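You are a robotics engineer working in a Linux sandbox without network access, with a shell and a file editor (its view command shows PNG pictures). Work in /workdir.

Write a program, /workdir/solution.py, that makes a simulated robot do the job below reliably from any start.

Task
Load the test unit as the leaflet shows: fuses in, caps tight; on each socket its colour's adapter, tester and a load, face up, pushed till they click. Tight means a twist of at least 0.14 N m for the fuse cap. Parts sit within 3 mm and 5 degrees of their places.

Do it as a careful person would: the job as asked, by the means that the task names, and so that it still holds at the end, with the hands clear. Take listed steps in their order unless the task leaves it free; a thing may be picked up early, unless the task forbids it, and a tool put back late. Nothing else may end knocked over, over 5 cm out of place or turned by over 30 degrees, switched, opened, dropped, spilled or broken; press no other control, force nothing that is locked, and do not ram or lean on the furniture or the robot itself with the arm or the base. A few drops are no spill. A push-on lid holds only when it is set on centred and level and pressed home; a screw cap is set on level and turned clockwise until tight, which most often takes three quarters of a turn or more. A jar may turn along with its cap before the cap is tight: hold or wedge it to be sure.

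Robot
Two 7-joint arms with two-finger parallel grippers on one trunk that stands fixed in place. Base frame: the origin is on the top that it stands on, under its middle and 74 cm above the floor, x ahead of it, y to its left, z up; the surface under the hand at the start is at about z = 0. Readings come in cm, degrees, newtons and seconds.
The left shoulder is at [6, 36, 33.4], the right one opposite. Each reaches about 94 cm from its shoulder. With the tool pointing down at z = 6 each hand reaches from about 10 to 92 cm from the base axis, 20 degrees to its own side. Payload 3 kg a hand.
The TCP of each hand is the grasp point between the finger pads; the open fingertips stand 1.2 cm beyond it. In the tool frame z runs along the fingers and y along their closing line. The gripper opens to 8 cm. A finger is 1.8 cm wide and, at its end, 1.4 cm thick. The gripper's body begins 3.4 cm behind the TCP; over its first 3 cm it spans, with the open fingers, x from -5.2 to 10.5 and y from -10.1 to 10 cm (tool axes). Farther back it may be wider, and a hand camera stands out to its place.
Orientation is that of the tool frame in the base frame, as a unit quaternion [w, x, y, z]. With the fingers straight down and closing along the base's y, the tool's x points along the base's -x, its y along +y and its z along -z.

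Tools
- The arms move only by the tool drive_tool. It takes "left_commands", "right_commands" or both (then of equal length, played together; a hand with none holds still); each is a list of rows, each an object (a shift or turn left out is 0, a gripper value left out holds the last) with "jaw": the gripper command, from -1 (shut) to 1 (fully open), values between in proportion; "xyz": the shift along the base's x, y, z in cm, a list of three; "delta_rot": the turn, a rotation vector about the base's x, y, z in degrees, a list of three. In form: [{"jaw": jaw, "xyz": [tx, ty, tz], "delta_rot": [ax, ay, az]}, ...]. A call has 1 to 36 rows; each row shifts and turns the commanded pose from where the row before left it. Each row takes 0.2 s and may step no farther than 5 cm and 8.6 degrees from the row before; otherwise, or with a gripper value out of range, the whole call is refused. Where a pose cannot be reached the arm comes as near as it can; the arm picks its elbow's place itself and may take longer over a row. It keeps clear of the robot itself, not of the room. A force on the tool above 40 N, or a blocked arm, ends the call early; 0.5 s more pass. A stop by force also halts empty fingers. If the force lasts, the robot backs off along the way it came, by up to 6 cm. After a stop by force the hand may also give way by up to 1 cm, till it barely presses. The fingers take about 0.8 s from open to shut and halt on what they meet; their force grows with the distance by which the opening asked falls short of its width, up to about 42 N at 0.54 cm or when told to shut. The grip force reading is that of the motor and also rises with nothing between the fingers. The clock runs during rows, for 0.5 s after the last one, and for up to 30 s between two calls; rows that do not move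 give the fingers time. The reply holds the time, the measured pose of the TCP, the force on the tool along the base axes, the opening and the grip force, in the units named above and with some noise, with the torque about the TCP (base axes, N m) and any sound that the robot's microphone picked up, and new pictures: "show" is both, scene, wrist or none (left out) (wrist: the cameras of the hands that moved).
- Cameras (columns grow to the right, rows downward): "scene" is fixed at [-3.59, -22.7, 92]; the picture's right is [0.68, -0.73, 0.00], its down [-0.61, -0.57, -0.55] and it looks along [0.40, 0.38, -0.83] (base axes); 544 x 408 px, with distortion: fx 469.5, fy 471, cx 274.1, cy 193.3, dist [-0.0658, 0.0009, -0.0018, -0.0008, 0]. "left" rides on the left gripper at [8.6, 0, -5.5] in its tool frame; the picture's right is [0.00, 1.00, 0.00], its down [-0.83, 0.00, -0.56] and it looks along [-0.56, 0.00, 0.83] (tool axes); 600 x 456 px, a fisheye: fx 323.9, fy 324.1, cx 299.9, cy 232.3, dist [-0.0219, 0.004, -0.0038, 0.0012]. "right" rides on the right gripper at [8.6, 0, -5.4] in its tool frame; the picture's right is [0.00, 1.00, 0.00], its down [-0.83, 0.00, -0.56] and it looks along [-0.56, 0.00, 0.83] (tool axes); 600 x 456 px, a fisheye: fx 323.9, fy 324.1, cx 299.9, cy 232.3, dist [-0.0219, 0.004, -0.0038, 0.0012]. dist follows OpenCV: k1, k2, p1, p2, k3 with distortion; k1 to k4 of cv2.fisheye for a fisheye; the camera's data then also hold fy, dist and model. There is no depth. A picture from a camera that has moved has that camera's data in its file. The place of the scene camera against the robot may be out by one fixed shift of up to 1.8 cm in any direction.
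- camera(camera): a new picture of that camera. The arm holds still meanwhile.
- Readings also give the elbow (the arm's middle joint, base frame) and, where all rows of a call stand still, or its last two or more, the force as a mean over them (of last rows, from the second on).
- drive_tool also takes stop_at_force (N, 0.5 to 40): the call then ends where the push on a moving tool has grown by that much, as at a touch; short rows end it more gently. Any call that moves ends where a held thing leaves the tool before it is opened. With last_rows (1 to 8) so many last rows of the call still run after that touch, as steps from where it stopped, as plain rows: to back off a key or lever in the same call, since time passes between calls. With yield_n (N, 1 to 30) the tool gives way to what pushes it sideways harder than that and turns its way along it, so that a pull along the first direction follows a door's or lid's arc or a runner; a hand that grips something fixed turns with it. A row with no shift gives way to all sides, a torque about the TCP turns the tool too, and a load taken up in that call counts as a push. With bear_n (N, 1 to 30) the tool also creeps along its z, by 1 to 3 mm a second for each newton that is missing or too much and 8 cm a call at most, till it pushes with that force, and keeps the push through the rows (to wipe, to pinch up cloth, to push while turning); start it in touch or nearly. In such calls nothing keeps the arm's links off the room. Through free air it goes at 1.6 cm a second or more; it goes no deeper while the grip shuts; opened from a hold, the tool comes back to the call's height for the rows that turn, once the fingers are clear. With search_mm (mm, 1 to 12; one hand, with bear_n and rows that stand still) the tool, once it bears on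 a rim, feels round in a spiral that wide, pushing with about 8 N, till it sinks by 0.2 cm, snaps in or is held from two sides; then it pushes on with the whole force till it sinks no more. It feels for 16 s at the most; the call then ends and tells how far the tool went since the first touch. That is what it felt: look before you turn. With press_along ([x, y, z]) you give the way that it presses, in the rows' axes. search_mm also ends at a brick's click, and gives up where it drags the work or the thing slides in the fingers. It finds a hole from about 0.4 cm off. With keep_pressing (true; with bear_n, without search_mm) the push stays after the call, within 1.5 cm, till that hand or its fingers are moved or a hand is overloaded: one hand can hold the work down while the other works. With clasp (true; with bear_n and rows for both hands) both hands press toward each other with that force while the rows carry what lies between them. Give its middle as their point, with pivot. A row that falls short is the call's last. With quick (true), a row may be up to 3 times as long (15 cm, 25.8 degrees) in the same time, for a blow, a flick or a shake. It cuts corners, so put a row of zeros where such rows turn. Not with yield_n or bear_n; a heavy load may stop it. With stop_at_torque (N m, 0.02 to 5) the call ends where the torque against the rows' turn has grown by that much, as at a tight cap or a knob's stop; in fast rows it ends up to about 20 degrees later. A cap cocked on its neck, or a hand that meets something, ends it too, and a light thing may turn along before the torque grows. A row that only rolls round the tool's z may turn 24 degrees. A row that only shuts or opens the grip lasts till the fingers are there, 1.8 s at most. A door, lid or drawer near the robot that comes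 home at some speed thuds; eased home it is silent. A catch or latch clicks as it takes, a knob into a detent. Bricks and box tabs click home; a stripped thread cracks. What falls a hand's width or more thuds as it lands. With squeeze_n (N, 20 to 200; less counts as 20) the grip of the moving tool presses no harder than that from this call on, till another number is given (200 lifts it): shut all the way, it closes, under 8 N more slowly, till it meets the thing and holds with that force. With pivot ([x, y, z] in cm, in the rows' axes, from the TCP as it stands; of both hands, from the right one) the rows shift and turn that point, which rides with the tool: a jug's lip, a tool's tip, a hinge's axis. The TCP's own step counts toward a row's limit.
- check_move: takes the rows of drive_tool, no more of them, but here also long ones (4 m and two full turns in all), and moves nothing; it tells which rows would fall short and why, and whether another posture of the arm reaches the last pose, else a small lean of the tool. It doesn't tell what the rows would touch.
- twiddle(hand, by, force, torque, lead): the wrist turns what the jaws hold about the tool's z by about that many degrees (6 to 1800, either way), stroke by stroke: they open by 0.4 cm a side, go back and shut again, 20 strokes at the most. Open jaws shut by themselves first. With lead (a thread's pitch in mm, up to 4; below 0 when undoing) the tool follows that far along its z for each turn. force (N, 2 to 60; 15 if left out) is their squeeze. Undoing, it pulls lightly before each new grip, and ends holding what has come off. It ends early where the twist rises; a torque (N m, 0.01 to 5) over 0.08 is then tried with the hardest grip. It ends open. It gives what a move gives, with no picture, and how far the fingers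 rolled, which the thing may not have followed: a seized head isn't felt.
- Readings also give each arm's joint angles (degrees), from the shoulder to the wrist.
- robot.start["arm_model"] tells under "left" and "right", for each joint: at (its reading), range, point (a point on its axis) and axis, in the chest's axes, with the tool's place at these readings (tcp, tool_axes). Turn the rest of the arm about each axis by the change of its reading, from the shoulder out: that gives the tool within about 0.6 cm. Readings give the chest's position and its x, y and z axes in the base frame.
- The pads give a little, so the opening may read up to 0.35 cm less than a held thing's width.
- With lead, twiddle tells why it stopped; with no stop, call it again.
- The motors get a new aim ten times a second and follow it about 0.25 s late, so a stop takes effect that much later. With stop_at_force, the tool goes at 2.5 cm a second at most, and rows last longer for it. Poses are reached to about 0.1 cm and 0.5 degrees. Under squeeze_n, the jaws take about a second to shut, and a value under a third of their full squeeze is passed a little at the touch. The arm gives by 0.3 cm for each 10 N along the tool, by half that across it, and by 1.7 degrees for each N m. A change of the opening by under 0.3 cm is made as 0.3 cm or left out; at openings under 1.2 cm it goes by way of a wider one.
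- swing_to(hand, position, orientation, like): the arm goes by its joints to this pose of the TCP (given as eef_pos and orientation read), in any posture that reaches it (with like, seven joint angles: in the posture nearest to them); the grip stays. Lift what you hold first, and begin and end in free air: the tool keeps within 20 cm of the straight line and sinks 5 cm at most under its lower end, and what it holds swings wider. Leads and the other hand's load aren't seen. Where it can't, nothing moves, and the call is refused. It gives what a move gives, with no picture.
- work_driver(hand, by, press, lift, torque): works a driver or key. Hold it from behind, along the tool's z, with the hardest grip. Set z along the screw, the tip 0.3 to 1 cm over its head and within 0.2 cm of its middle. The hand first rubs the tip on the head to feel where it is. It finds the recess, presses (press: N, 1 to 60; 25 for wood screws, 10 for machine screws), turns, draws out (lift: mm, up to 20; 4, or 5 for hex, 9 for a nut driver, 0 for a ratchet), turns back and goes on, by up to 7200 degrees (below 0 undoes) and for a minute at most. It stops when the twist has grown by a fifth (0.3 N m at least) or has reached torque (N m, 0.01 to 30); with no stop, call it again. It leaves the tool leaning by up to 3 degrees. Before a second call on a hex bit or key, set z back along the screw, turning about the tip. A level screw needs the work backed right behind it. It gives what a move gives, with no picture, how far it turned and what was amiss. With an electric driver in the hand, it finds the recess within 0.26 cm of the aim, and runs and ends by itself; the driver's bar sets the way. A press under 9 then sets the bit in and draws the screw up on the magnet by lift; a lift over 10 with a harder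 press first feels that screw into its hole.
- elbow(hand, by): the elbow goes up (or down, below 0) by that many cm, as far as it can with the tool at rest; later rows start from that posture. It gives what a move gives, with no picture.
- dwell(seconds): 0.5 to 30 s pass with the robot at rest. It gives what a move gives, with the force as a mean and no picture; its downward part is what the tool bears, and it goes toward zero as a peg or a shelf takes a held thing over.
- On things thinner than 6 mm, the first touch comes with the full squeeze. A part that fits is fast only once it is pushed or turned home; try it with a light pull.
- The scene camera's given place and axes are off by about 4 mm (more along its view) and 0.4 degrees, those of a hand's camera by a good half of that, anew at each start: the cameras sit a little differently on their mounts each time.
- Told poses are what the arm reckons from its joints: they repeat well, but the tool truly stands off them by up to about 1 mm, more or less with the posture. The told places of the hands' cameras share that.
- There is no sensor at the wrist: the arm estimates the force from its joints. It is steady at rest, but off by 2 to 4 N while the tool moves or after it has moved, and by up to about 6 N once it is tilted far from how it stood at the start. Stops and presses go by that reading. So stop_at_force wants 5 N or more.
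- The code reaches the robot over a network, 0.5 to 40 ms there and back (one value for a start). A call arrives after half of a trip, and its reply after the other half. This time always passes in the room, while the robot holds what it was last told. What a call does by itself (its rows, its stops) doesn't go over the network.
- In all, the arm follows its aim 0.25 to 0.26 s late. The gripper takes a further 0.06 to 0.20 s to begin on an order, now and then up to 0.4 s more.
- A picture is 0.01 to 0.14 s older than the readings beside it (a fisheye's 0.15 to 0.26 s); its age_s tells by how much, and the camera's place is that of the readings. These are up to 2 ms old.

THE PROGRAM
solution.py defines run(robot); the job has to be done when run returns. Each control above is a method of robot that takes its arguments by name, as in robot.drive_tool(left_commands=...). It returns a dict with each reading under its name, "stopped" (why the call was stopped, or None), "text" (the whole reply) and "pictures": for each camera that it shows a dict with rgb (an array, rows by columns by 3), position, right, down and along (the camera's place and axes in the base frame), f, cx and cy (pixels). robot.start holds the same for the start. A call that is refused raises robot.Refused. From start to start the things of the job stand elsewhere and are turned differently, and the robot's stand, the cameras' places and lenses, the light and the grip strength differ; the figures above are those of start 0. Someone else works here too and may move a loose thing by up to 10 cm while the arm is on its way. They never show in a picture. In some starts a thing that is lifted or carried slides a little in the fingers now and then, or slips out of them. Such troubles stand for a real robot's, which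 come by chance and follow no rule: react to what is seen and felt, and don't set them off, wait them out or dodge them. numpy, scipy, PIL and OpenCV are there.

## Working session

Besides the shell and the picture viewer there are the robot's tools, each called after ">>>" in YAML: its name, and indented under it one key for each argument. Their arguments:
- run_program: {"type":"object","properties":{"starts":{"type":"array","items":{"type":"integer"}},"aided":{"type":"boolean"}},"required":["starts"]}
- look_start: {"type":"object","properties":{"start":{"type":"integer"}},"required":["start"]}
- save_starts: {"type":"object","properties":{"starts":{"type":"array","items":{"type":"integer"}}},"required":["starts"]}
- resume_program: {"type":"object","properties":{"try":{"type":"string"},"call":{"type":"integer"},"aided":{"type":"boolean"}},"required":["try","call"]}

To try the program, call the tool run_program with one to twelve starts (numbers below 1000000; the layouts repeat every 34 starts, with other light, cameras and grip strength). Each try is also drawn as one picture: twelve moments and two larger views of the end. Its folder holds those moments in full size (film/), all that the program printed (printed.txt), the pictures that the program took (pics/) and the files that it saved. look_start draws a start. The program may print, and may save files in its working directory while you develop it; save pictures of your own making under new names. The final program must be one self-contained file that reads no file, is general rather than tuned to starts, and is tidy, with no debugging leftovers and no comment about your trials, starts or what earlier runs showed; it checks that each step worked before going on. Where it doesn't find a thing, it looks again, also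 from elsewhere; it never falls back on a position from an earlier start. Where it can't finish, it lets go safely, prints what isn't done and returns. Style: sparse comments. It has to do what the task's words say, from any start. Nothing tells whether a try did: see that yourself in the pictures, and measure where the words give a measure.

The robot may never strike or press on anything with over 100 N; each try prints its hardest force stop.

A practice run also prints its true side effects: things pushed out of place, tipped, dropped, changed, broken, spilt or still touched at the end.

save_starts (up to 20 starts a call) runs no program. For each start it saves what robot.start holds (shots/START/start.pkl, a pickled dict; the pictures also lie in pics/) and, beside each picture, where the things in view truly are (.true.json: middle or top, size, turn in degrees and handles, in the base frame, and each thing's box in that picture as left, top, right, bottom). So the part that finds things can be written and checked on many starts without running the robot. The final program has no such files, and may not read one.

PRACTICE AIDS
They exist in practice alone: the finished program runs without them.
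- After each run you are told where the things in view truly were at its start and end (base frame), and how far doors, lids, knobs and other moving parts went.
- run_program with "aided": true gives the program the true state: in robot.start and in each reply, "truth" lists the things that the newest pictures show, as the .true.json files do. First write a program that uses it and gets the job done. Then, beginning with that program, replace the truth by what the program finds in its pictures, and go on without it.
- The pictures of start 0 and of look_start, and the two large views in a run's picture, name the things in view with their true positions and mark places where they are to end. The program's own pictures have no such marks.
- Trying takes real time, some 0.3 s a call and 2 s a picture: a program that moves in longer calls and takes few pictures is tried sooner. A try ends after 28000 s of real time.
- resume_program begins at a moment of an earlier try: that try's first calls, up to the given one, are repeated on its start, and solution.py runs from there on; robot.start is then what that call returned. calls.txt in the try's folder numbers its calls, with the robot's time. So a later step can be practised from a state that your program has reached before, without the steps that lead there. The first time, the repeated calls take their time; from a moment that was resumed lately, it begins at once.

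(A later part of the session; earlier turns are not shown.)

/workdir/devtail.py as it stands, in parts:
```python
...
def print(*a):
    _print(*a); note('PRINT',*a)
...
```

>>> run_program:
  starts: [0,1,2,3,4,5,6,7,8,9,10,11]
  aided: true

```text
start 0: the program ran to its end; ended at 1278 s after 893 calls; force stops 1, the hardest at 43 N; side effects: none; picture: runs/030_start0/film.png
truly, at the start (base frame, cm): cartridge fuse middle [43.7, 33.0, 1.9], turned 73.0 degrees; cartridge fuse middle [39.8, 3.7, 1.9], turned 166.0 degrees; cartridge fuse middle [36.3, 21.1, 1.9], turned -79.0 degrees; cartridge fuse middle [14.0, -1.0, 1.9], turned -179.0 degrees; power adapter middle [38.0, 39.8, 1.6], turned -85.0 degrees; usb tester middle [23.4, -12.2, 0.8], turned -78.0 degrees; load resistor middle [32.0, 10.0, 1.0], turned -114.0 degrees; fuse cap middle [18.2, 20.8, 1.4], turned -49.0 degrees; power adapter middle [28.6, 40.0, 1.6], turned -94.0 degrees; usb tester middle [22.1, 1.3, 0.8], turned -91.0 degrees; load resistor middle [37.0, -9.4, 1.0], turned -114.0 degrees; fuse cap middle [43.2, 20.6, 1.4], turned -102.0 degrees; power adapter middle [38.4, 47.0, 1.6], turned -87.0 degrees; usb tester middle [37.1, -2.0, 0.8], turned -93.0 degrees; load resistor middle [39.8, 11.8, 1.0], turned -117.0 degrees; fuse cap middle [38.9, 58.0, 1.4], turned 112.0 degrees
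truly, at the end (base frame, cm): power adapter middle [43.3, 31.3, 3.2], turned -90.0 degrees; usb tester middle [37.7, 31.3, 3.1], turned -90.0 degrees; load resistor middle [32.8, 23.8, 3.1], turned -90.0 degrees; fuse cap middle [49.7, 8.8, 7.2], turned -48.0 degrees; power adapter middle [43.3, 23.8, 3.2], turned -90.0 degrees; usb tester middle [37.7, 23.8, 3.1], turned -90.0 degrees; load resistor middle [32.8, 8.8, 3.1], turned -90.0 degrees; fuse cap middle [49.7, 16.3, 7.3], turned -3.0 degrees; power adapter middle [43.3, 16.3, 3.2], turned -90.0 degrees; usb tester middle [37.7, 16.3, 3.1], turned -90.0 degrees; load resistor middle [32.8, 31.3, 3.0], turned -90.0 degrees; fuse cap middle [49.7, 23.8, 7.2], turned 145.0 degrees; power adapter middle [43.3, 8.8, 3.2], turned -90.0 degrees; usb tester middle [37.7, 8.8, 3.2], turned -90.0 degrees; load resistor middle [32.8, 16.3, 3.1], turned -90.0 degrees; fuse cap middle [49.7, 31.3, 7.2], turned 45.0 degrees
blue channel, adapter: the blue adapter slipped out
green channel, tester: the load slipped out
green channel, load: something is in the hand's way
blue channel, load: the arm stopped: stopped (left hand): the force on the tool passed its limit 
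The test unit is loaded.
end t=1277.8 cpu=91 calls=893

start 1: the program ran to its end; ended at 1142 s after 804 calls; force stops 0; side effects: none; picture: runs/030_start1/film.png
truly, at the start (base frame, cm): cartridge fuse middle [19.3, -6.0, 1.9], turned 4.0 degrees; cartridge fuse middle [26.6, 29.5, 1.9], turned -10.0 degrees; cartridge fuse middle [14.8, 7.6, 1.9], turned 1.0 degrees; cartridge fuse middle [39.1, 56.0, 1.9], turned 98.0 degrees; power adapter middle [37.8, 38.7, 1.6], turned -90.0 degrees; usb tester middle [25.7, -11.3, 0.8], turned -110.0 degrees; load resistor middle [25.1, 7.6, 1.0], turned -74.0 degrees; fuse cap middle [14.3, -1.5, 1.4], turned -132.0 degrees; power adapter middle [27.9, 40.8, 1.6], turned -89.0 degrees; usb tester middle [24.9, -3.3, 0.8], turned -120.0 degrees; load resistor middle [35.8, -12.3, 1.0], turned -111.0 degrees; fuse cap middle [14.5, 16.6, 1.4], turned -166.0 degrees; power adapter middle [38.6, 46.8, 1.6], turned -87.0 degrees; usb tester middle [36.1, -3.7, 0.8], turned -72.0 degrees; load resistor middle [38.7, 9.2, 1.0], turned -120.0 degrees; fuse cap middle [61.9, 47.8, 1.4], turned -159.0 degrees
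truly, at the end (base frame, cm): power adapter middle [43.3, 31.2, 3.2], turned -90.0 degrees; usb tester middle [37.7, 31.2, 3.1], turned -90.0 degrees; load resistor middle [32.8, 31.2, 3.0], turned -90.0 degrees; fuse cap middle [49.7, 23.7, 7.2], turned -158.0 degrees; power adapter middle [43.3, 23.7, 3.2], turned -90.0 degrees; usb tester middle [37.7, 23.7, 3.1], turned -90.0 degrees; load resistor middle [32.8, 16.3, 3.0], turned -90.0 degrees; fuse cap middle [49.7, 16.2, 7.2], turned -137.0 degrees; power adapter middle [43.3, 16.2, 3.2], turned -90.0 degrees; usb tester middle [37.7, 16.3, 3.1], turned -90.0 degrees; load resistor middle [32.8, 23.7, 2.9], turned -90.0 degrees; fuse cap middle [49.7, 8.7, 7.2], turned -81.0 degrees; power adapter middle [43.3, 8.7, 3.2], turned -90.0 degrees; usb tester middle [37.7, 8.7, 3.1], turned -90.0 degrees; load resistor middle [32.8, 8.7, 3.0], turned -90.0 degrees; fuse cap middle [49.7, 31.2, 7.2], turned -3.0 degrees
yellow channel, adapter: the yellow adapter is not where it was
The test unit is loaded.
end t=1142.2 cpu=64 calls=804

start 2: the program ran to its end; ended at 1007 s after 738 calls; force stops 3, the hardest at 40 N; side effects: none; picture: runs/030_start2/film.png
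truly, at the start (base frame, cm): cartridge fuse middle [40.4, -27.0, 1.9], turned -94.0 degrees; cartridge fuse middle [36.1, -28.8, 1.9], turned -41.0 degrees; cartridge fuse middle [41.5, -10.6, 1.9], turned -27.0 degrees; cartridge fuse middle [30.4, -16.3, 1.9], turned -116.0 degrees; power adapter middle [37.6, 0.4, 1.6], turned -84.0 degrees; usb tester middle [22.6, -43.6, 0.8], turned -117.0 degrees; load resistor middle [23.8, -32.8, 1.0], turned -102.0 degrees; fuse cap middle [14.2, -5.9, 1.4], turned 111.0 degrees; power adapter middle [28.6, 0.0, 1.6], turned -94.0 degrees; usb tester middle [25.7, -38.2, 0.8], turned -91.0 degrees; load resistor middle [33.5, -52.6, 1.0], turned -102.0 degrees; fuse cap middle [38.3, -21.5, 1.4], turned -89.0 degrees; power adapter middle [38.4, 7.0, 1.6], turned -87.0 degrees; usb tester middle [33.3, -43.0, 0.8], turned -89.0 degrees; load resistor middle [48.1, -41.1, 1.0], turned -89.0 degrees; fuse cap middle [32.1, -26.5, 1.4], turned -90.0 degrees
truly, at the end (base frame, cm): cartridge fuse middle [49.7, -23.8, 6.1], turned -97.0 degrees; cartridge fuse middle [49.7, -16.2, 6.1], turned -41.0 degrees; cartridge fuse middle [49.7, -31.2, 6.1], turned 5.0 degrees; cartridge fuse middle [49.7, -8.7, 6.1], turned -116.0 degrees; power adapter middle [43.3, -8.7, 3.2], turned -90.0 degrees; usb tester middle [37.7, -8.7, 3.1], turned -90.0 degrees; load resistor middle [32.8, -16.2, 3.0], turned -90.0 degrees; fuse cap middle [49.7, -23.7, 7.2], turned 102.0 degrees; power adapter middle [43.3, -16.2, 3.2], turned -90.0 degrees; usb tester middle [37.7, -16.2, 3.1], turned -90.0 degrees; load resistor middle [32.8, -23.8, 3.1], turned -90.0 degrees; fuse cap middle [49.7, -16.2, 7.2], turned -86.0 degrees; power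 adapter middle [43.3, -23.7, 3.2], turned -90.0 degrees; usb tester middle [37.7, -23.7, 3.1], turned -90.0 degrees; load resistor middle [32.8, -31.3, 3.0], turned -90.0 degrees; fuse cap middle [49.7, -8.7, 7.2], turned -97.0 degrees
The test unit is loaded.
end t=1006.8 cpu=53 calls=738

start 3: the program ran to its end; ended at 1070 s after 764 calls; force stops 0; side effects: none; picture: runs/030_start3/film.png
truly, at the start (base frame, cm): cartridge fuse middle [40.0, 54.8, 1.9], turned -127.0 degrees; cartridge fuse middle [20.2, 45.8, 1.9], turned -61.0 degrees; cartridge fuse middle [30.5, 15.9, 1.9], turned 92.0 degrees; cartridge fuse middle [34.1, 2.8, 1.9], turned 161.0 degrees; power adapter middle [38.7, 39.5, 1.6], turned -84.0 degrees; usb tester middle [19.5, -7.4, 0.8], turned -74.0 degrees; load resistor middle [16.3, 4.5, 1.0], turned -108.0 degrees; fuse cap middle [35.1, 16.0, 1.4], turned 178.0 degrees; power adapter middle [26.5, 40.3, 1.6], turned -89.0 degrees; usb tester middle [18.9, 10.3, 0.8], turned -82.0 degrees; load resistor middle [33.5, -12.6, 1.0], turned -75.0 degrees; fuse cap middle [37.1, 22.7, 1.4], turned 3.0 degrees; power adapter middle [37.7, 46.7, 1.6], turned -84.0 degrees; usb tester middle [45.9, -3.6, 0.8], turned -97.0 degrees; load resistor middle [42.1, 9.5, 1.0], turned -74.0 degrees; fuse cap middle [37.8, 28.4, 1.4], turned 42.0 degrees
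truly, at the end (base frame, cm): power adapter middle [43.3, 31.2, 3.2], turned -90.0 degrees; usb tester middle [37.7, 31.2, 3.2], turned -90.0 degrees; load resistor middle [32.8, 31.2, 3.2], turned -90.0 degrees; fuse cap middle [49.7, 16.2, 7.2], turned 178.0 degrees; power adapter middle [43.3, 23.8, 3.2], turned -90.0 degrees; usb tester middle [37.7, 23.7, 3.2], turned -90.0 degrees; load resistor middle [32.8, 8.8, 3.0], turned -90.0 degrees; fuse cap middle [49.7, 23.7, 7.2], turned -18.0 degrees; power adapter middle [43.3, 16.2, 3.2], turned -90.0 degrees; usb tester middle [37.7, 16.2, 3.1], turned -90.0 degrees; load resistor middle [32.8, 23.7, 3.1], turned -90.0 degrees; fuse cap middle [49.7, 8.7, 7.2], turned 41.0 degrees; power adapter middle [43.3, 8.8, 3.2], turned -90.0 degrees; usb tester middle [37.7, 8.8, 3.1], turned -90.0 degrees; load resistor middle [32.8, 16.2, 3.0], turned -90.0 degrees; fuse cap middle [49.7, 31.2, 7.2], turned 43.0 degrees
The test unit is loaded.
end t=1070.0 cpu=57 calls=764

start 4: the program ran to its end; ended at 1843 s after 1277 calls; force stops 0; side effects: none; picture: runs/030_start4/film.png
truly, at the start (base frame, cm): cartridge fuse middle [18.2, -19.8, 1.9], turned -136.0 degrees; cartridge fuse middle [24.9, -24.7, 1.9], turned -160.0 degrees; cartridge fuse middle [20.4, -53.9, 1.9], turned -153.0 degrees; cartridge fuse middle [35.4, -13.1, 1.9], turned -141.0 degrees; power adapter middle [38.5, 0.8, 1.6], turned -87.0 degrees; usb tester middle [24.4, -44.1, 0.8], turned -67.0 degrees; load resistor middle [29.1, -31.3, 1.0], turned -58.0 degrees; fuse cap middle [41.6, -51.0, 1.4], turned 18.0 degrees; power adapter middle [26.7, 0.1, 1.6], turned -93.0 degrees; usb tester middle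 [18.7, -26.2, 0.8], turned -63.0 degrees; load resistor middle [34.3, -48.2, 1.0], turned -99.0 degrees; fuse cap middle [30.0, -21.8, 1.4], turned 142.0 degrees; power adapter middle [38.4, 7.0, 1.6], turned -87.0 degrees; usb tester middle [37.0, -32.2, 0.8], turned -101.0 degrees; load resistor middle [48.0, -41.9, 1.0], turned -106.0 degrees; fuse cap middle [49.4, 4.9, 1.4], turned -153.0 degrees
truly, at the end (base frame, cm): power adapter middle [43.3, -8.8, 3.2], turned -90.0 degrees; usb tester middle [37.7, -8.7, 3.2], turned -90.0 degrees; load resistor middle [34.2, -31.7, 1.4], turned -62.0 degrees; fuse cap middle [49.7, -23.7, 7.2], turned 4.0 degrees; power adapter middle [43.3, -16.2, 3.2], turned -90.0 degrees; usb tester middle [37.7, -16.2, 3.1], turned -90.0 degrees; load resistor middle [32.8, -8.7, 3.1], turned -90.0 degrees; fuse cap middle [49.7, -16.2, 7.2], turned 141.0 degrees; power adapter middle [43.3, -23.7, 3.2], turned -90.0 degrees; usb tester middle [37.7, -23.7, 3.1], turned -90.0 degrees; load resistor middle [32.8, -23.7, 3.0], turned -90.0 degrees; fuse cap middle [49.7, -8.7, 7.2], turned -92.0 degrees; power adapter middle [43.3, -31.3, 3.2], turned -90.0 degrees; usb tester middle [36.7, -31.2, 3.6], turned -90.0 degrees; load resistor middle [32.8, -16.2, 3.0], turned -90.0 degrees; fuse cap middle [49.7, -31.3, 7.2], turned -134.0 degrees
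blue channel, tester: the load slipped out
blue channel, tester: something is in the hand's way
blue channel, tester: something is in the hand's way
blue channel, tester: something is in the hand's way
blue channel, load: no load was found
blue channel, load: no load was found
blue channel, load: no load was found
blue channel, load: no load was found
blue channel, load: no load was found
Not done: load of the blue channel
end t=1842.8 cpu=276 calls=1277

start 5: the program ran to its end; ended at 1061 s after 755 calls; force stops 1, the hardest at 40 N; side effects: none; picture: runs/030_start5/film.png
truly, at the start (base frame, cm): cartridge fuse middle [40.1, 25.6, 1.9], turned -47.0 degrees; cartridge fuse middle [43.0, 10.1, 1.9], turned -94.0 degrees; cartridge fuse middle [35.2, 18.6, 1.9], turned -44.0 degrees; cartridge fuse middle [34.9, 28.0, 1.9], turned -10.0 degrees; power adapter middle [38.5, 40.3, 1.6], turned -82.0 degrees; usb tester middle [27.9, -9.9, 0.8], turned -100.0 degrees; load resistor middle [17.2, 1.0, 1.0], turned -113.0 degrees; fuse cap middle [28.7, 21.6, 1.4], turned 24.0 degrees; power adapter middle [29.4, 40.7, 1.6], turned -90.0 degrees; usb tester middle [20.6, 16.1, 0.8], turned -97.0 degrees; load resistor middle [40.4, -13.3, 1.0], turned -97.0 degrees; fuse cap middle [42.5, 4.7, 1.4], turned -93.0 degrees; power adapter middle [38.4, 47.0, 1.6], turned -87.0 degrees; usb tester middle [29.2, -3.3, 0.8], turned -89.0 degrees; load resistor middle [43.6, -1.7, 1.0], turned -70.0 degrees; fuse cap middle [39.5, 31.5, 1.4], turned -61.0 degrees
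truly, at the end (base frame, cm): power adapter middle [43.3, 31.3, 3.2], turned -90.0 degrees; usb tester middle [37.7, 31.3, 3.1], turned -90.0 degrees; load resistor middle [32.8, 16.3, 3.0], turned -90.0 degrees; fuse cap middle [49.7, 16.3, 7.2], turned 41.0 degrees; power adapter middle [43.3, 23.8, 3.2], turned -90.0 degrees; usb tester middle [37.7, 23.8, 3.1], turned -90.0 degrees; load resistor middle [32.8, 23.8, 2.9], turned -90.0 degrees; fuse cap middle [49.7, 23.8, 7.2], turned -104.0 degrees; power adapter middle [43.3, 16.3, 3.2], turned -90.0 degrees; usb tester middle [37.7, 16.3, 3.1], turned -90.0 degrees; load resistor middle [32.8, 8.8, 3.0], turned -90.0 degrees; fuse cap middle [49.7, 31.3, 7.2], turned -60.0 degrees; power adapter middle [43.3, 8.8, 3.2], turned -90.0 degrees; usb tester middle [37.7, 8.8, 3.1], turned -90.0 degrees; load resistor middle [32.8, 31.3, 3.0], turned -90.0 degrees; fuse cap middle [49.7, 8.8, 7.3], turned -94.0 degrees
red channel, cap: the cap is not all the way home
red channel, cap: the cap is not all the way home
The test unit is loaded.
end t=1061.2 cpu=55 calls=755

start 6: the program ran to its end; ended at 1169 s after 811 calls; force stops 2, the hardest at 40 N; side effects: none; picture: runs/030_start6/film.png
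truly, at the start (base frame, cm): cartridge fuse middle [48.2, 41.2, 1.9], turned 26.0 degrees; cartridge fuse middle [31.8, 23.3, 1.9], turned 152.0 degrees; cartridge fuse middle [41.0, 6.1, 1.9], turned -144.0 degrees; cartridge fuse middle [11.6, 7.2, 1.9], turned -91.0 degrees; power adapter middle [38.0, 39.8, 1.6], turned -85.0 degrees; usb tester middle [20.6, -7.8, 0.8], turned -80.0 degrees; load resistor middle [17.3, 7.1, 1.0], turned -64.0 degrees; fuse cap middle [40.1, 19.2, 1.4], turned 105.0 degrees; power adapter middle [29.4, 40.4, 1.6], turned -98.0 degrees; usb tester middle [23.0, -0.9, 0.8], turned -102.0 degrees; load resistor middle [34.5, -9.7, 1.0], turned -95.0 degrees; fuse cap middle [39.9, 26.0, 1.4], turned 13.0 degrees; power adapter middle [38.4, 47.0, 1.6], turned -87.0 degrees; usb tester middle [32.8, -3.1, 0.8], turned -93.0 degrees; load resistor middle [43.6, -1.3, 1.0], turned -69.0 degrees; fuse cap middle [29.4, 13.7, 1.4], turned -5.0 degrees
truly, at the end (base frame, cm): power adapter middle [43.3, 31.3, 3.2], turned -90.0 degrees; usb tester middle [37.6, 31.3, 2.9], turned -90.0 degrees; load resistor middle [32.8, 16.3, 3.1], turned -90.0 degrees; fuse cap middle [49.7, 8.8, 7.2], turned 105.0 degrees; power adapter middle [43.3, 23.8, 3.2], turned -90.0 degrees; usb tester middle [37.7, 23.7, 3.1], turned -90.0 degrees; load resistor middle [32.8, 23.7, 3.1], turned -90.0 degrees; fuse cap middle [49.7, 16.3, 7.2], turned 15.0 degrees; power adapter middle [43.3, 16.3, 3.2], turned -90.0 degrees; usb tester middle [37.7, 16.3, 3.1], turned -90.0 degrees; load resistor middle [32.6, 8.7, 2.4], turned -91.0 degrees; fuse cap middle [49.7, 31.3, 7.2], turned -17.0 degrees; power adapter middle [43.3, 8.8, 3.2], turned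 -90.0 degrees; usb tester middle [37.6, 8.7, 2.9], turned -89.0 degrees; load resistor middle [32.7, 31.3, 2.5], turned -90.0 degrees; fuse cap middle [49.7, 23.8, 7.2], turned -98.0 degrees
yellow channel, adapter: the yellow adapter is not where it was
blue channel, adapter: the blue adapter slipped out
The test unit is loaded.
end t=1169.3 cpu=81 calls=811

start 7: the program ran to its end; ended at 1219 s after 824 calls; force stops 0; side effects: none; picture: runs/030_start7/film.png
truly, at the start (base frame, cm): cartridge fuse middle [13.1, -15.6, 1.9], turned -37.0 degrees; cartridge fuse middle [47.7, 7.6, 1.9], turned 14.0 degrees; cartridge fuse middle [26.4, -31.8, 1.9], turned 138.0 degrees; cartridge fuse middle [43.6, -26.4, 1.9], turned 72.0 degrees; power adapter middle [38.8, 0.6, 1.6], turned -85.0 degrees; usb tester middle [20.2, -49.2, 0.8], turned -80.0 degrees; load resistor middle [22.0, -43.9, 1.0], turned -79.0 degrees; fuse cap middle [22.2, -37.4, 1.4], turned -33.0 degrees; power adapter middle [28.6, 0.0, 1.6], turned -94.0 degrees; usb tester middle [33.6, -27.8, 0.8], turned -78.0 degrees; load resistor middle [37.5, -52.6, 1.0], turned -109.0 degrees; fuse cap middle [28.7, -52.4, 1.4], turned -69.0 degrees; power adapter middle [38.4, 7.0, 1.6], turned -87.0 degrees; usb tester middle [31.0, -42.9, 0.8], turned -76.0 degrees; load resistor middle [43.5, -41.2, 1.0], turned -75.0 degrees; fuse cap middle [54.2, 12.5, 1.4], turned -6.0 degrees
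truly, at the end (base frame, cm): cartridge fuse middle [49.7, -8.7, 6.1], turned 11.0 degrees; cartridge fuse middle [49.7, -31.2, 6.1], turned 74.0 degrees; power adapter middle [43.3, -8.7, 3.2], turned -90.0 degrees; usb tester middle [37.7, -8.7, 3.1], turned -90.0 degrees; load resistor middle [32.3, -31.2, 2.7], turned -91.0 degrees; fuse cap middle [49.7, -31.2, 7.2], turned -23.0 degrees; power adapter middle [43.3, -16.2, 3.2], turned -90.0 degrees; usb tester middle [37.7, -16.3, 3.0], turned -90.0 degrees; load resistor middle [32.4, -23.7, 2.5], turned -90.0 degrees; fuse cap middle [49.7, -23.7, 7.2], turned -51.0 degrees; power adapter middle [43.3, -23.7, 3.1], turned -90.0 degrees; usb tester middle [37.6, -23.7, 2.8], turned -90.0 degrees; load resistor middle [32.3, -16.3, 2.6], turned -90.0 degrees; fuse cap middle [49.7, -8.7, 7.2], turned 56.0 degrees; power adapter middle [43.3, -31.2, 3.2], turned -90.0 degrees; usb tester middle [37.7, -31.3, 3.0], turned -90.0 degrees
green channel, load: the load is not in its place
The test unit is loaded.
end t=1218.9 cpu=62 calls=824

start 8: the program ran to its end; ended at 1136 s after 837 calls; force stops 0; side effects: none; picture: runs/030_start8/film.png
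truly, at the start (base frame, cm): cartridge fuse middle [12.1, 19.1, 1.9], turned -105.0 degrees; cartridge fuse middle [43.3, 54.9, 1.9], turned 12.0 degrees; cartridge fuse middle [22.1, 17.6, 1.9], turned 42.0 degrees; cartridge fuse middle [37.8, 20.5, 1.9], turned 72.0 degrees; power adapter middle [38.0, 40.3, 1.6], turned -83.0 degrees; usb tester middle [23.7, -11.5, 0.8], turned -113.0 degrees; load resistor middle [25.4, -2.9, 1.0], turned -70.0 degrees; fuse cap middle [12.6, 4.0, 1.4], turned 103.0 degrees; power adapter middle [28.6, 40.0, 1.6], turned -94.0 degrees; usb tester middle [18.6, 11.9, 0.8], turned -63.0 degrees; load resistor middle [35.1, -11.9, 1.0], turned -92.0 degrees; fuse cap middle [17.1, 39.1, 1.4], turned -176.0 degrees; power adapter middle [38.4, 47.0, 1.6], turned -87.0 degrees; usb tester middle [45.0, -3.0, 0.8], turned -70.0 degrees; load resistor middle [33.5, 8.8, 1.0], turned -53.0 degrees; fuse cap middle [38.5, 26.0, 1.4], turned -47.0 degrees
truly, at the end (base frame, cm): power adapter middle [43.3, 31.3, 3.2], turned -90.0 degrees; usb tester middle [37.7, 31.3, 3.0], turned -90.0 degrees; load resistor middle [32.8, 23.8, 3.0], turned -90.0 degrees; fuse cap middle [49.7, 23.8, 7.2], turned 134.0 degrees; power adapter middle [43.3, 23.8, 3.2], turned -90.0 degrees; usb tester middle [37.7, 23.8, 3.1], turned -90.0 degrees; load resistor middle [32.8, 8.8, 3.1], turned -90.0 degrees; fuse cap middle [49.7, 8.8, 7.2], turned 158.0 degrees; power adapter middle [43.3, 16.3, 3.2], turned -90.0 degrees; usb tester middle [37.7, 16.2, 3.1], turned -90.0 degrees; load resistor middle [32.8, 16.3, 2.9], turned -90.0 degrees; fuse cap middle [49.7, 31.3, 7.2], turned -42.0 degrees; power adapter middle [43.3, 8.8, 3.2],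 turned -90.0 degrees; usb tester middle [37.7, 8.8, 3.1], turned -90.0 degrees; load resistor middle [32.7, 31.3, 2.9], turned -90.0 degrees; fuse cap middle [49.7, 16.3, 7.2], turned 103.0 degrees
blue channel, cap: the cap is out of reach
blue channel, cap: the cap is out of reach
blue channel, cap: the cap is out of reach
green channel, tester: the arm stopped: out of reach
The test unit is loaded.
end t=1136.2 cpu=64 calls=837

start 9: the program ran to its end; ended at 998 s after 752 calls; force stops 0; side effects: none; picture: runs/030_start9/film.png
truly, at the start (base frame, cm): cartridge fuse middle [24.9, -22.1, 1.9], turned -160.0 degrees; cartridge fuse middle [37.4, -25.9, 1.9], turned -25.0 degrees; cartridge fuse middle [43.9, -11.3, 1.9], turned -20.0 degrees; power adapter middle [38.0, -0.2, 1.6], turned -85.0 degrees; usb tester middle [29.6, -51.9, 0.8], turned -76.0 degrees; load resistor middle [26.1, -43.7, 1.0], turned -88.0 degrees; fuse cap middle [12.1, -5.4, 1.4], turned 13.0 degrees; power adapter middle [27.4, 0.7, 1.6], turned -90.0 degrees; usb tester middle [20.8, -35.0, 0.8], turned -61.0 degrees; load resistor middle [38.4, -52.3, 1.0], turned -65.0 degrees; fuse cap middle [33.2, -12.0, 1.4], turned 178.0 degrees; power adapter middle [38.4, 7.0, 1.6], turned -87.0 degrees; usb tester middle [36.3, -44.4, 0.8], turned -79.0 degrees; load resistor middle [43.2, -38.8, 1.0], turned -90.0 degrees; fuse cap middle [39.2, -33.2, 1.4], turned -71.0 degrees; power adapter middle [29.2, 6.9, 1.6], turned -91.0 degrees
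truly, at the end (base frame, cm): cartridge fuse middle [49.7, -16.2, 6.1], turned 109.0 degrees; cartridge fuse middle [49.7, -8.8, 6.1], turned -36.0 degrees; cartridge fuse middle [49.7, -23.8, 6.1], turned -20.0 degrees; power adapter middle [43.3, -8.8, 3.2], turned -90.0 degrees; usb tester middle [37.7, -8.8, 3.1], turned -90.0 degrees; load resistor middle [32.8, -16.3, 2.9], turned -90.0 degrees; fuse cap middle [49.7, -23.7, 7.2], turned -17.0 degrees; power adapter middle [43.3, -16.3, 3.2], turned -90.0 degrees; usb tester middle [37.7, -16.3, 3.1], turned -90.0 degrees; load resistor middle [32.8, -23.8, 3.0], turned -90.0 degrees; fuse cap middle [49.7, -8.8, 7.2], turned -159.0 degrees; power adapter middle [43.3, -23.8, 3.2], turned -90.0 degrees; usb tester middle [37.7, -23.8, 3.1], turned -90.0 degrees; load resistor middle [32.8, -31.3, 2.9], turned -90.0 degrees; fuse cap middle [16.1, 1.0, 1.4], turned -116.0 degrees; power adapter middle [43.3, -31.3, 3.2], turned -90.0 degrees
blue channel, fuse: the fuse is out of reach
blue channel, fuse: the fuse is out of reach
blue channel, fuse: the fuse is out of reach
blue channel, fuse: the fuse is out of reach
blue channel, fuse: the fuse is out of reach
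yellow channel, tester: the arm stopped: out of reach
yellow channel, tester: the arm stopped: out of reach
yellow channel, tester: the arm stopped: out of reach
yellow channel, tester: the arm stopped: out of reach
green channel, load: the load is not where it was
Not done: fuse of the blue channel, cap of the blue channel
end t=998.0 cpu=90 calls=752

start 10: the program ran to its end; ended at 1231 s after 831 calls; force stops 0; side effects: none; picture: runs/030_start10/film.png
truly, at the start (base frame, cm): cartridge fuse middle [53.7, 45.7, 1.9], turned 103.0 degrees; cartridge fuse middle [21.8, 14.8, 1.9], turned 118.0 degrees; cartridge fuse middle [27.1, 12.3, 1.9], turned 166.0 degrees; cartridge fuse middle [41.1, 18.5, 1.9], turned 47.0 degrees; power adapter middle [38.7, 40.1, 1.6], turned -83.0 degrees; usb tester middle [13.3, 3.4, 0.8], turned -66.0 degrees; load resistor middle [23.0, -2.5, 1.0], turned -86.0 degrees; fuse cap middle [39.2, 9.8, 1.4], turned -173.0 degrees; power adapter middle [30.2, 40.4, 1.6], turned -89.0 degrees; usb tester middle [22.7, 7.3, 0.8], turned -94.0 degrees; load resistor middle [48.3, -13.6, 1.0], turned -87.0 degrees; fuse cap middle [28.4, 25.9, 1.4], turned 107.0 degrees; power adapter middle [37.2, 46.5, 1.6], turned -91.0 degrees; usb tester middle [32.9, -2.2, 0.8], turned -86.0 degrees; load resistor middle [53.7, -5.8, 1.0], turned -113.0 degrees; fuse cap middle [39.8, 56.1, 1.4], turned 51.0 degrees
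truly, at the end (base frame, cm): power adapter middle [43.3, 31.3, 3.2], turned -90.0 degrees; usb tester middle [37.7, 31.3, 3.1], turned -90.0 degrees; load resistor middle [32.7, 31.3, 3.0], turned -90.0 degrees; fuse cap middle [49.7, 16.3, 7.2], turned -171.0 degrees; power adapter middle [43.3, 23.8, 3.1], turned -90.0 degrees; usb tester middle [37.6, 23.8, 2.9], turned -90.0 degrees; load resistor middle [32.7, 23.8, 2.7], turned -90.0 degrees; fuse cap middle [49.7, 23.8, 7.2], turned 106.0 degrees; power adapter middle [43.3, 16.3, 3.2], turned -90.0 degrees; usb tester middle [37.7, 16.3, 3.2], turned -90.0 degrees; load resistor middle [32.8, 8.8, 3.0], turned -90.0 degrees; fuse cap middle [49.7, 31.3, 7.2], turned 10.0 degrees; power adapter middle [43.3, 8.8, 3.2], turned -90.0 degrees; usb tester middle [37.7, 8.8, 3.1], turned -90.0 degrees; load resistor middle [32.8, 16.2, 3.1], turned -90.0 degrees; fuse cap middle [49.7, 8.8, 7.2], turned 103.0 degrees
blue channel, adapter: the blue adapter is not where it was
The test unit is loaded.
end t=1231.0 cpu=68 calls=831

start 11: the program ran to its end; ended at 1060 s after 735 calls; force stops 0; side effects: none; picture: runs/030_start11/film.png
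truly, at the start (base frame, cm): cartridge fuse middle [40.1, -10.6, 1.9], turned -105.0 degrees; cartridge fuse middle [38.8, -27.2, 1.9], turned -44.0 degrees; cartridge fuse middle [43.2, -13.7, 1.9], turned 146.0 degrees; power adapter middle [38.0, -0.2, 1.6], turned -85.0 degrees; usb tester middle [24.6, -49.9, 0.8], turned -82.0 degrees; load resistor middle [20.9, -44.0, 1.0], turned -83.0 degrees; fuse cap middle [17.6, -9.3, 1.4], turned 133.0 degrees; power adapter middle [28.6, 0.0, 1.6], turned -94.0 degrees; usb tester middle [25.6, -28.1, 0.8], turned -89.0 degrees; load resistor middle [34.0, -51.9, 1.0], turned -123.0 degrees; fuse cap middle [27.5, -34.5, 1.4], turned -178.0 degrees; power adapter middle [38.4, 7.0, 1.6], turned -87.0 degrees; usb tester middle [34.6, -43.0, 0.8], turned -75.0 degrees; load resistor middle [48.2, -42.2, 1.0], turned -89.0 degrees; fuse cap middle [31.7, -8.0, 1.4], turned -133.0 degrees; power adapter middle [28.4, 6.7, 1.6], turned -92.0 degrees
truly, at the end (base frame, cm): cartridge fuse middle [49.7, -16.2, 6.1], turned -105.0 degrees; cartridge fuse middle [49.7, -8.7, 6.1], turned -44.0 degrees; cartridge fuse middle [49.7, -23.7, 6.1], turned 147.0 degrees; power adapter middle [43.3, -8.7, 3.2], turned -90.0 degrees; usb tester middle [37.7, -8.7, 3.1], turned -90.0 degrees; load resistor middle [32.8, -16.2, 3.2], turned -90.0 degrees; fuse cap middle [49.7, -16.2, 7.2], turned 134.0 degrees; power adapter middle [43.3, -16.2, 3.2], turned -90.0 degrees; usb tester middle [37.7, -16.2, 3.2], turned -90.0 degrees; load resistor middle [32.8, -31.2, 3.0], turned -90.0 degrees; fuse cap middle [49.7, -31.2, 7.5], turned 49.0 degrees; power adapter middle [43.3, -23.7, 3.1], turned -90.0 degrees; usb tester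 middle [37.7, -23.7, 2.9], turned -90.0 degrees; load resistor middle [32.8, -23.7, 2.7], turned -90.0 degrees; fuse cap middle [49.7, -23.7, 7.2], turned -146.0 degrees; power adapter middle [43.3, -31.2, 3.2], turned -90.0 degrees
blue channel, adapter: the blue adapter is not where it was
green channel, load: the load is not in its place
The test unit is loaded.
end t=1060.2 cpu=80 calls=735
```

```bash
cd /workdir; cat > lg.py <<'EOF'
import sys,re
# lg.py run from to [regex]
r=sys.argv[1]; a,b=int(sys.argv[2]),int(sys.argv[3]); pat=sys.argv[4] if len(sys.argv)>4 else '.'
for l in open('/workdir/runs/%s/log.txt'%r):
    n=int(l.split()[0])
    if a<=n<=b and re.search(pat,l): print(l.rstrip()[:230])
EOF
grep -n "pick load" runs/030_start7/log.txt | head -20; python3 lg.py 030_start7 690 900
```

```text
186:655 904 pick load [5.4 -29.9] 0.96 [-2.4 0 0.5 0 0 0] 4.30 True
196:674 930 pick load [-2.09 -21.35] 2.41 [-2.4 0 1 0 0 0] 4.30 True
219:714 1016 pick load [-23.56 -24.05] 2.86 [-1.7 0 1 0 35 0] 4.30 True
238:761 1091 pick load [-13.82 -3.69] 3.51 [-2.4 0 1 0 15 0] 4.30 True
249:782 1128 pick load [-7.96 -32.53] 8.29 [-1.4 0 0.59 -90 -15 0] 6.70 False
254:800 1168 pick load [-5 -25.5] 1.14 [-2.4 0 0.59 0 15 0] 4.30 True
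690 972 search [-1.17 -0.02 0.01] None
695 978 sight 0.59 [-0.07 -0.01 0.01] 0.33
695 978 hand 0.56 [-0.02 -0.18]
695 978 below 0.93 [-0.05 0.12 -0.01] -0.34
699 984 push [-11.9 3.86 3.36] None  the force on the tool changed by as muc
699 984 at load [-1.23 -0 0.03]
700 1001 search [-1.22 -0.01 0] None
704 1004 sight 0.55 [-0.05 -0.03 0.01] 0.31
704 1004 hand 0.63 [-0.11 3.3]
704 1004 below 0.92 [-0.08 0.14 0.01] -0.22
708 1011 push [-11.29 3.83 2.99] None : the force on the tool changed by as mu
708 1011 at load [-0.61 -0.03 -0.06]
709 1013 push [-11.28 3.82 2.99] None  the force on the tool changed by as muc
714 1016 sight 0.88 [-0.03 0.04 0.01] 0.13
714 1016 seen 0.52 [0.16 0.02 -0.01]
714 1016 pick load [-23.56 -24.05] 2.86 [-1.7 0 1 0 35 0] 4.30 True
718 1023 low 0.83 [0.05 0.11 -0.02] 0.36
721 1027 shut 2.75 -1.70 1.00
724 1030 sight 0.64 [-0.08 0.01 0.06] 0.18
724 1030 hand 0.67 [0.13 5.13]
724 1030 below 0.99 [-0.06 -0.09 0] 0.49
728 1038 push [-11.76 -3.85 3.21] None : the force on the tool changed by as mu
728 1038 at load [-1.06 0 -0.04]
729 1054 search [-1.01 0.06 0.22] None
733 1058 sight 0.72 [-0.09 0.11 0.11] 0.34
733 1058 hand 0.67 [-0.05 -3.19]
733 1058 below 0.95 [-0.15 0.11 0] -0.18
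737 1066 push [-11.27 -3.61 3.38] None : the force on the tool changed by as mu
737 1066 at load [-0.47 -0.08 -0.06]
738 1068 push [-11.08 -3.59 3.24] None
743 1073 sight 1.00 [-0.05 0.07 0] 0.03
743 1073 seen 0.22 [0.14 -0.04 -0]
743 1073 PRINT green channel, load: the load is not in its place
761 1091 stock 2 {}
761 1091 pick load [-13.82 -3.69] 3.51 [-2.4 0 1 0 15 0] 4.30 True
765 1106 low 0.94 [-0.1 0.14 0] -0.20
768 1111 shut 2.75 -2.40 0.99
771 1113 sight 0.61 [-0.05 0.03 -0.05] 0.21
771 1113 hand 0.78 [0.27 -0.89]
771 1113 below 0.94 [-0.05 0.03 0.02] -0.16
775 1121 push [-11.3 -11.2 3.08] None : the force on the tool changed by as mu
775 1121 at load [-0.65 -0.01 -0.06]
776 1123 push [-11.23 -11.18 3.09] None  the force on the tool changed by as muc
782 1128 sight 0.89 [-0.02 0.04 -0.01] 0.03
782 1128 seen 0.62 [-0.33 0 -0.02]
782 1128 pick load [-7.96 -32.53] 8.29 [-1.4 0 0.59 -90 -15 0] 6.70 False
786 1139 low 0.90 [0.2 0.32 -0.01] 0.16
789 1144 shut 5.14 -1.37 0.62
796 1162 hand 0.56 [0.26 -5.97]
796 1162 put load [-5 -27.5] -90.09
800 1168 pick load [-5 -25.5] 1.14 [-2.4 0 0.59 0 15 0] 4.30 True
805 1183 low 0.92 [0.14 0.12 0.01] -0.84
808 1187 shut 2.75 -2.40 0.56
811 1191 sight 0.66 [-0.02 -0.03 0] 0.37
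811 1191 hand 0.73 [0.04 -0.12]
811 1191 below 0.95 [-0.28 0.07 -0] -0.21
815 1198 push [-11.82 -3.8 3.15] None : the force on the tool changed by as mu
815 1198 at load [-0.98 -0.09 -0.03]
816 1210 ODD stopped in row 1 (right hand): it sank and bears again, or is held from two sides; the commanded pose is now the measured one
816 1210 search [-0.31 0.15 -0.38] None
817 1212 push [-11.04 -3.6 2.62] None  the force on the tool changed by as muc
823 1217 sight 1.00 [-0.04 0.09 -0] 0.04
823 1217 seen 0.40 [-0.21 -0.03 -0.01]
824 1219 PRINT The test unit is loaded.
824 1219 PRINT end t=1218.9 cpu=62 calls=824
```

```bash
cd /workdir && grep -h -A3 " screw " runs/030_start{11,5,0}/log.txt | grep -E "screw|seen" | cut -c1-260
```

```text
160 230 screw 76:0.18 76:0.09 76:0.15 76:0.10 76:0.10 76:0.26 13!0.07 76:0.01 23!0.09 46!0.18
163 232 seen 0.66 [-0 0.01 0.06]
247 345 screw 76:0.03 76:0.05 76:-0.01 76:0.19 76:-0.06 76:0.07 76:0.11 76:0.02 76:0.16 4!0.01 76:0.12 76:0.28 76:0.13 76:0.12 76:0.28 8!0.13
250 346 seen 0.73 [-0.01 0 -0.05]
332 462 screw 76:0.18 76:0.00 76:-0.01 76:0.13 76:0.08 76:0.18 28!0.09 76:-0.02 76:0.11 76:0.20 76:0.01 76:0.08 76:0.06 76:0.21 36!0.21 76:0.32
335 464 seen 0.78 [-0 0.01 -0.11]
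381 531 screw 35!0.41 76:0.13 76:0.01 76:0.03 76:0.06 76:0.31 76:0.28
384 533 seen 0.74 [0 0.01 0.08]
135 205 screw 76:0.22 76:0.03 69!0.15 21!0.16
138 207 seen 0.59 [0 -0.01 0.28]
160 232 screw 76:0.02 35!0.15 32!0.10
163 234 seen 0.66 [0 -0.01 0.21]
221 315 screw 40!0.10 76:0.10 76:-0.06 76:0.10 67!0.09 76:0.19 76:-0.11 76:-0.02 76:0.02 76:0.10 1!-0.07 60!0.06
224 317 seen 0.67 [-0 0.01 -0.08]
306 431 screw 76:0.16 76:-0.15 76:-0.05 76:0.15 76:-0.12 76:0.07 76:0.01 47!0.26 76:0.05 76:0.09 76:0.06 76:0.15 76:-0.01 76:-0.14 33!0.06 7!0.01
309 432 seen 0.78 [-0 -0.02 -0.09]
391 549 screw 76:-0.10 76:-0.08 55!0.13 76:-0.08 76:-0.05 76:0.01 76:0.13 76:0.00 76:0.11 76:0.06 76:0.12 72!0.31 76:0.21 76:0.22 45!-0.02 10!-0.30
394 551 seen 0.70 [-0 -0.02 -0.07]
469 659 screw 76:-0.10 76:0.12 76:0.05 76:-0.02 76:0.08 76:-0.05 76:-0.19 76:-0.01 76:-0.06 76:0.12 76:-0.06 76:-0.10 46!0.10 35!0.24
472 661 seen 0.72 [-0 -0 -0.06]
182 274 screw 76:0.12 76:-0.06 76:0.07 76:0.03 76:0.03 76:0.10 76:0.19 76:-0.03 76:0.02 76:0.11 76:0.14 76:0.05 76:-0.09 76:0.19 72!-0.10 8!-0.01
185 276 seen 0.75 [-0 -0 -0.1]
267 390 screw 76:-0.05 76:0.09 76:0.08 76:-0.09 76:0.03 76:0.10 76:0.09 76:0.05 76:-0.06 76:0.02 76:0.06 76:0.04 76:-0.06 76:0.11 10!0.19 18!-0.01
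270 392 seen 0.77 [-0.01 -0.03 -0.06]
344 500 screw 76:0.04 76:-0.02 76:-0.09 76:0.06 76:0.14 76:-0.02 76:0.02 76:0.17 76:0.03 76:-0.02 76:-0.03 76:0.08 30!0.01 40!0.09
347 502 seen 0.72 [-0 -0.01 -0.05]
444 634 screw 76:0.06 76:-0.05 76:-0.01 76:0.09 76:0.06 76:0.13 76:0.19 76:0.03 76:0.06 76:0.04 76:-0.07 76:0.02 76:0.14 76:0.15 14!0.05 9!-0.01
447 636 seen 0.70 [-0 -0.02 -0.12]
```

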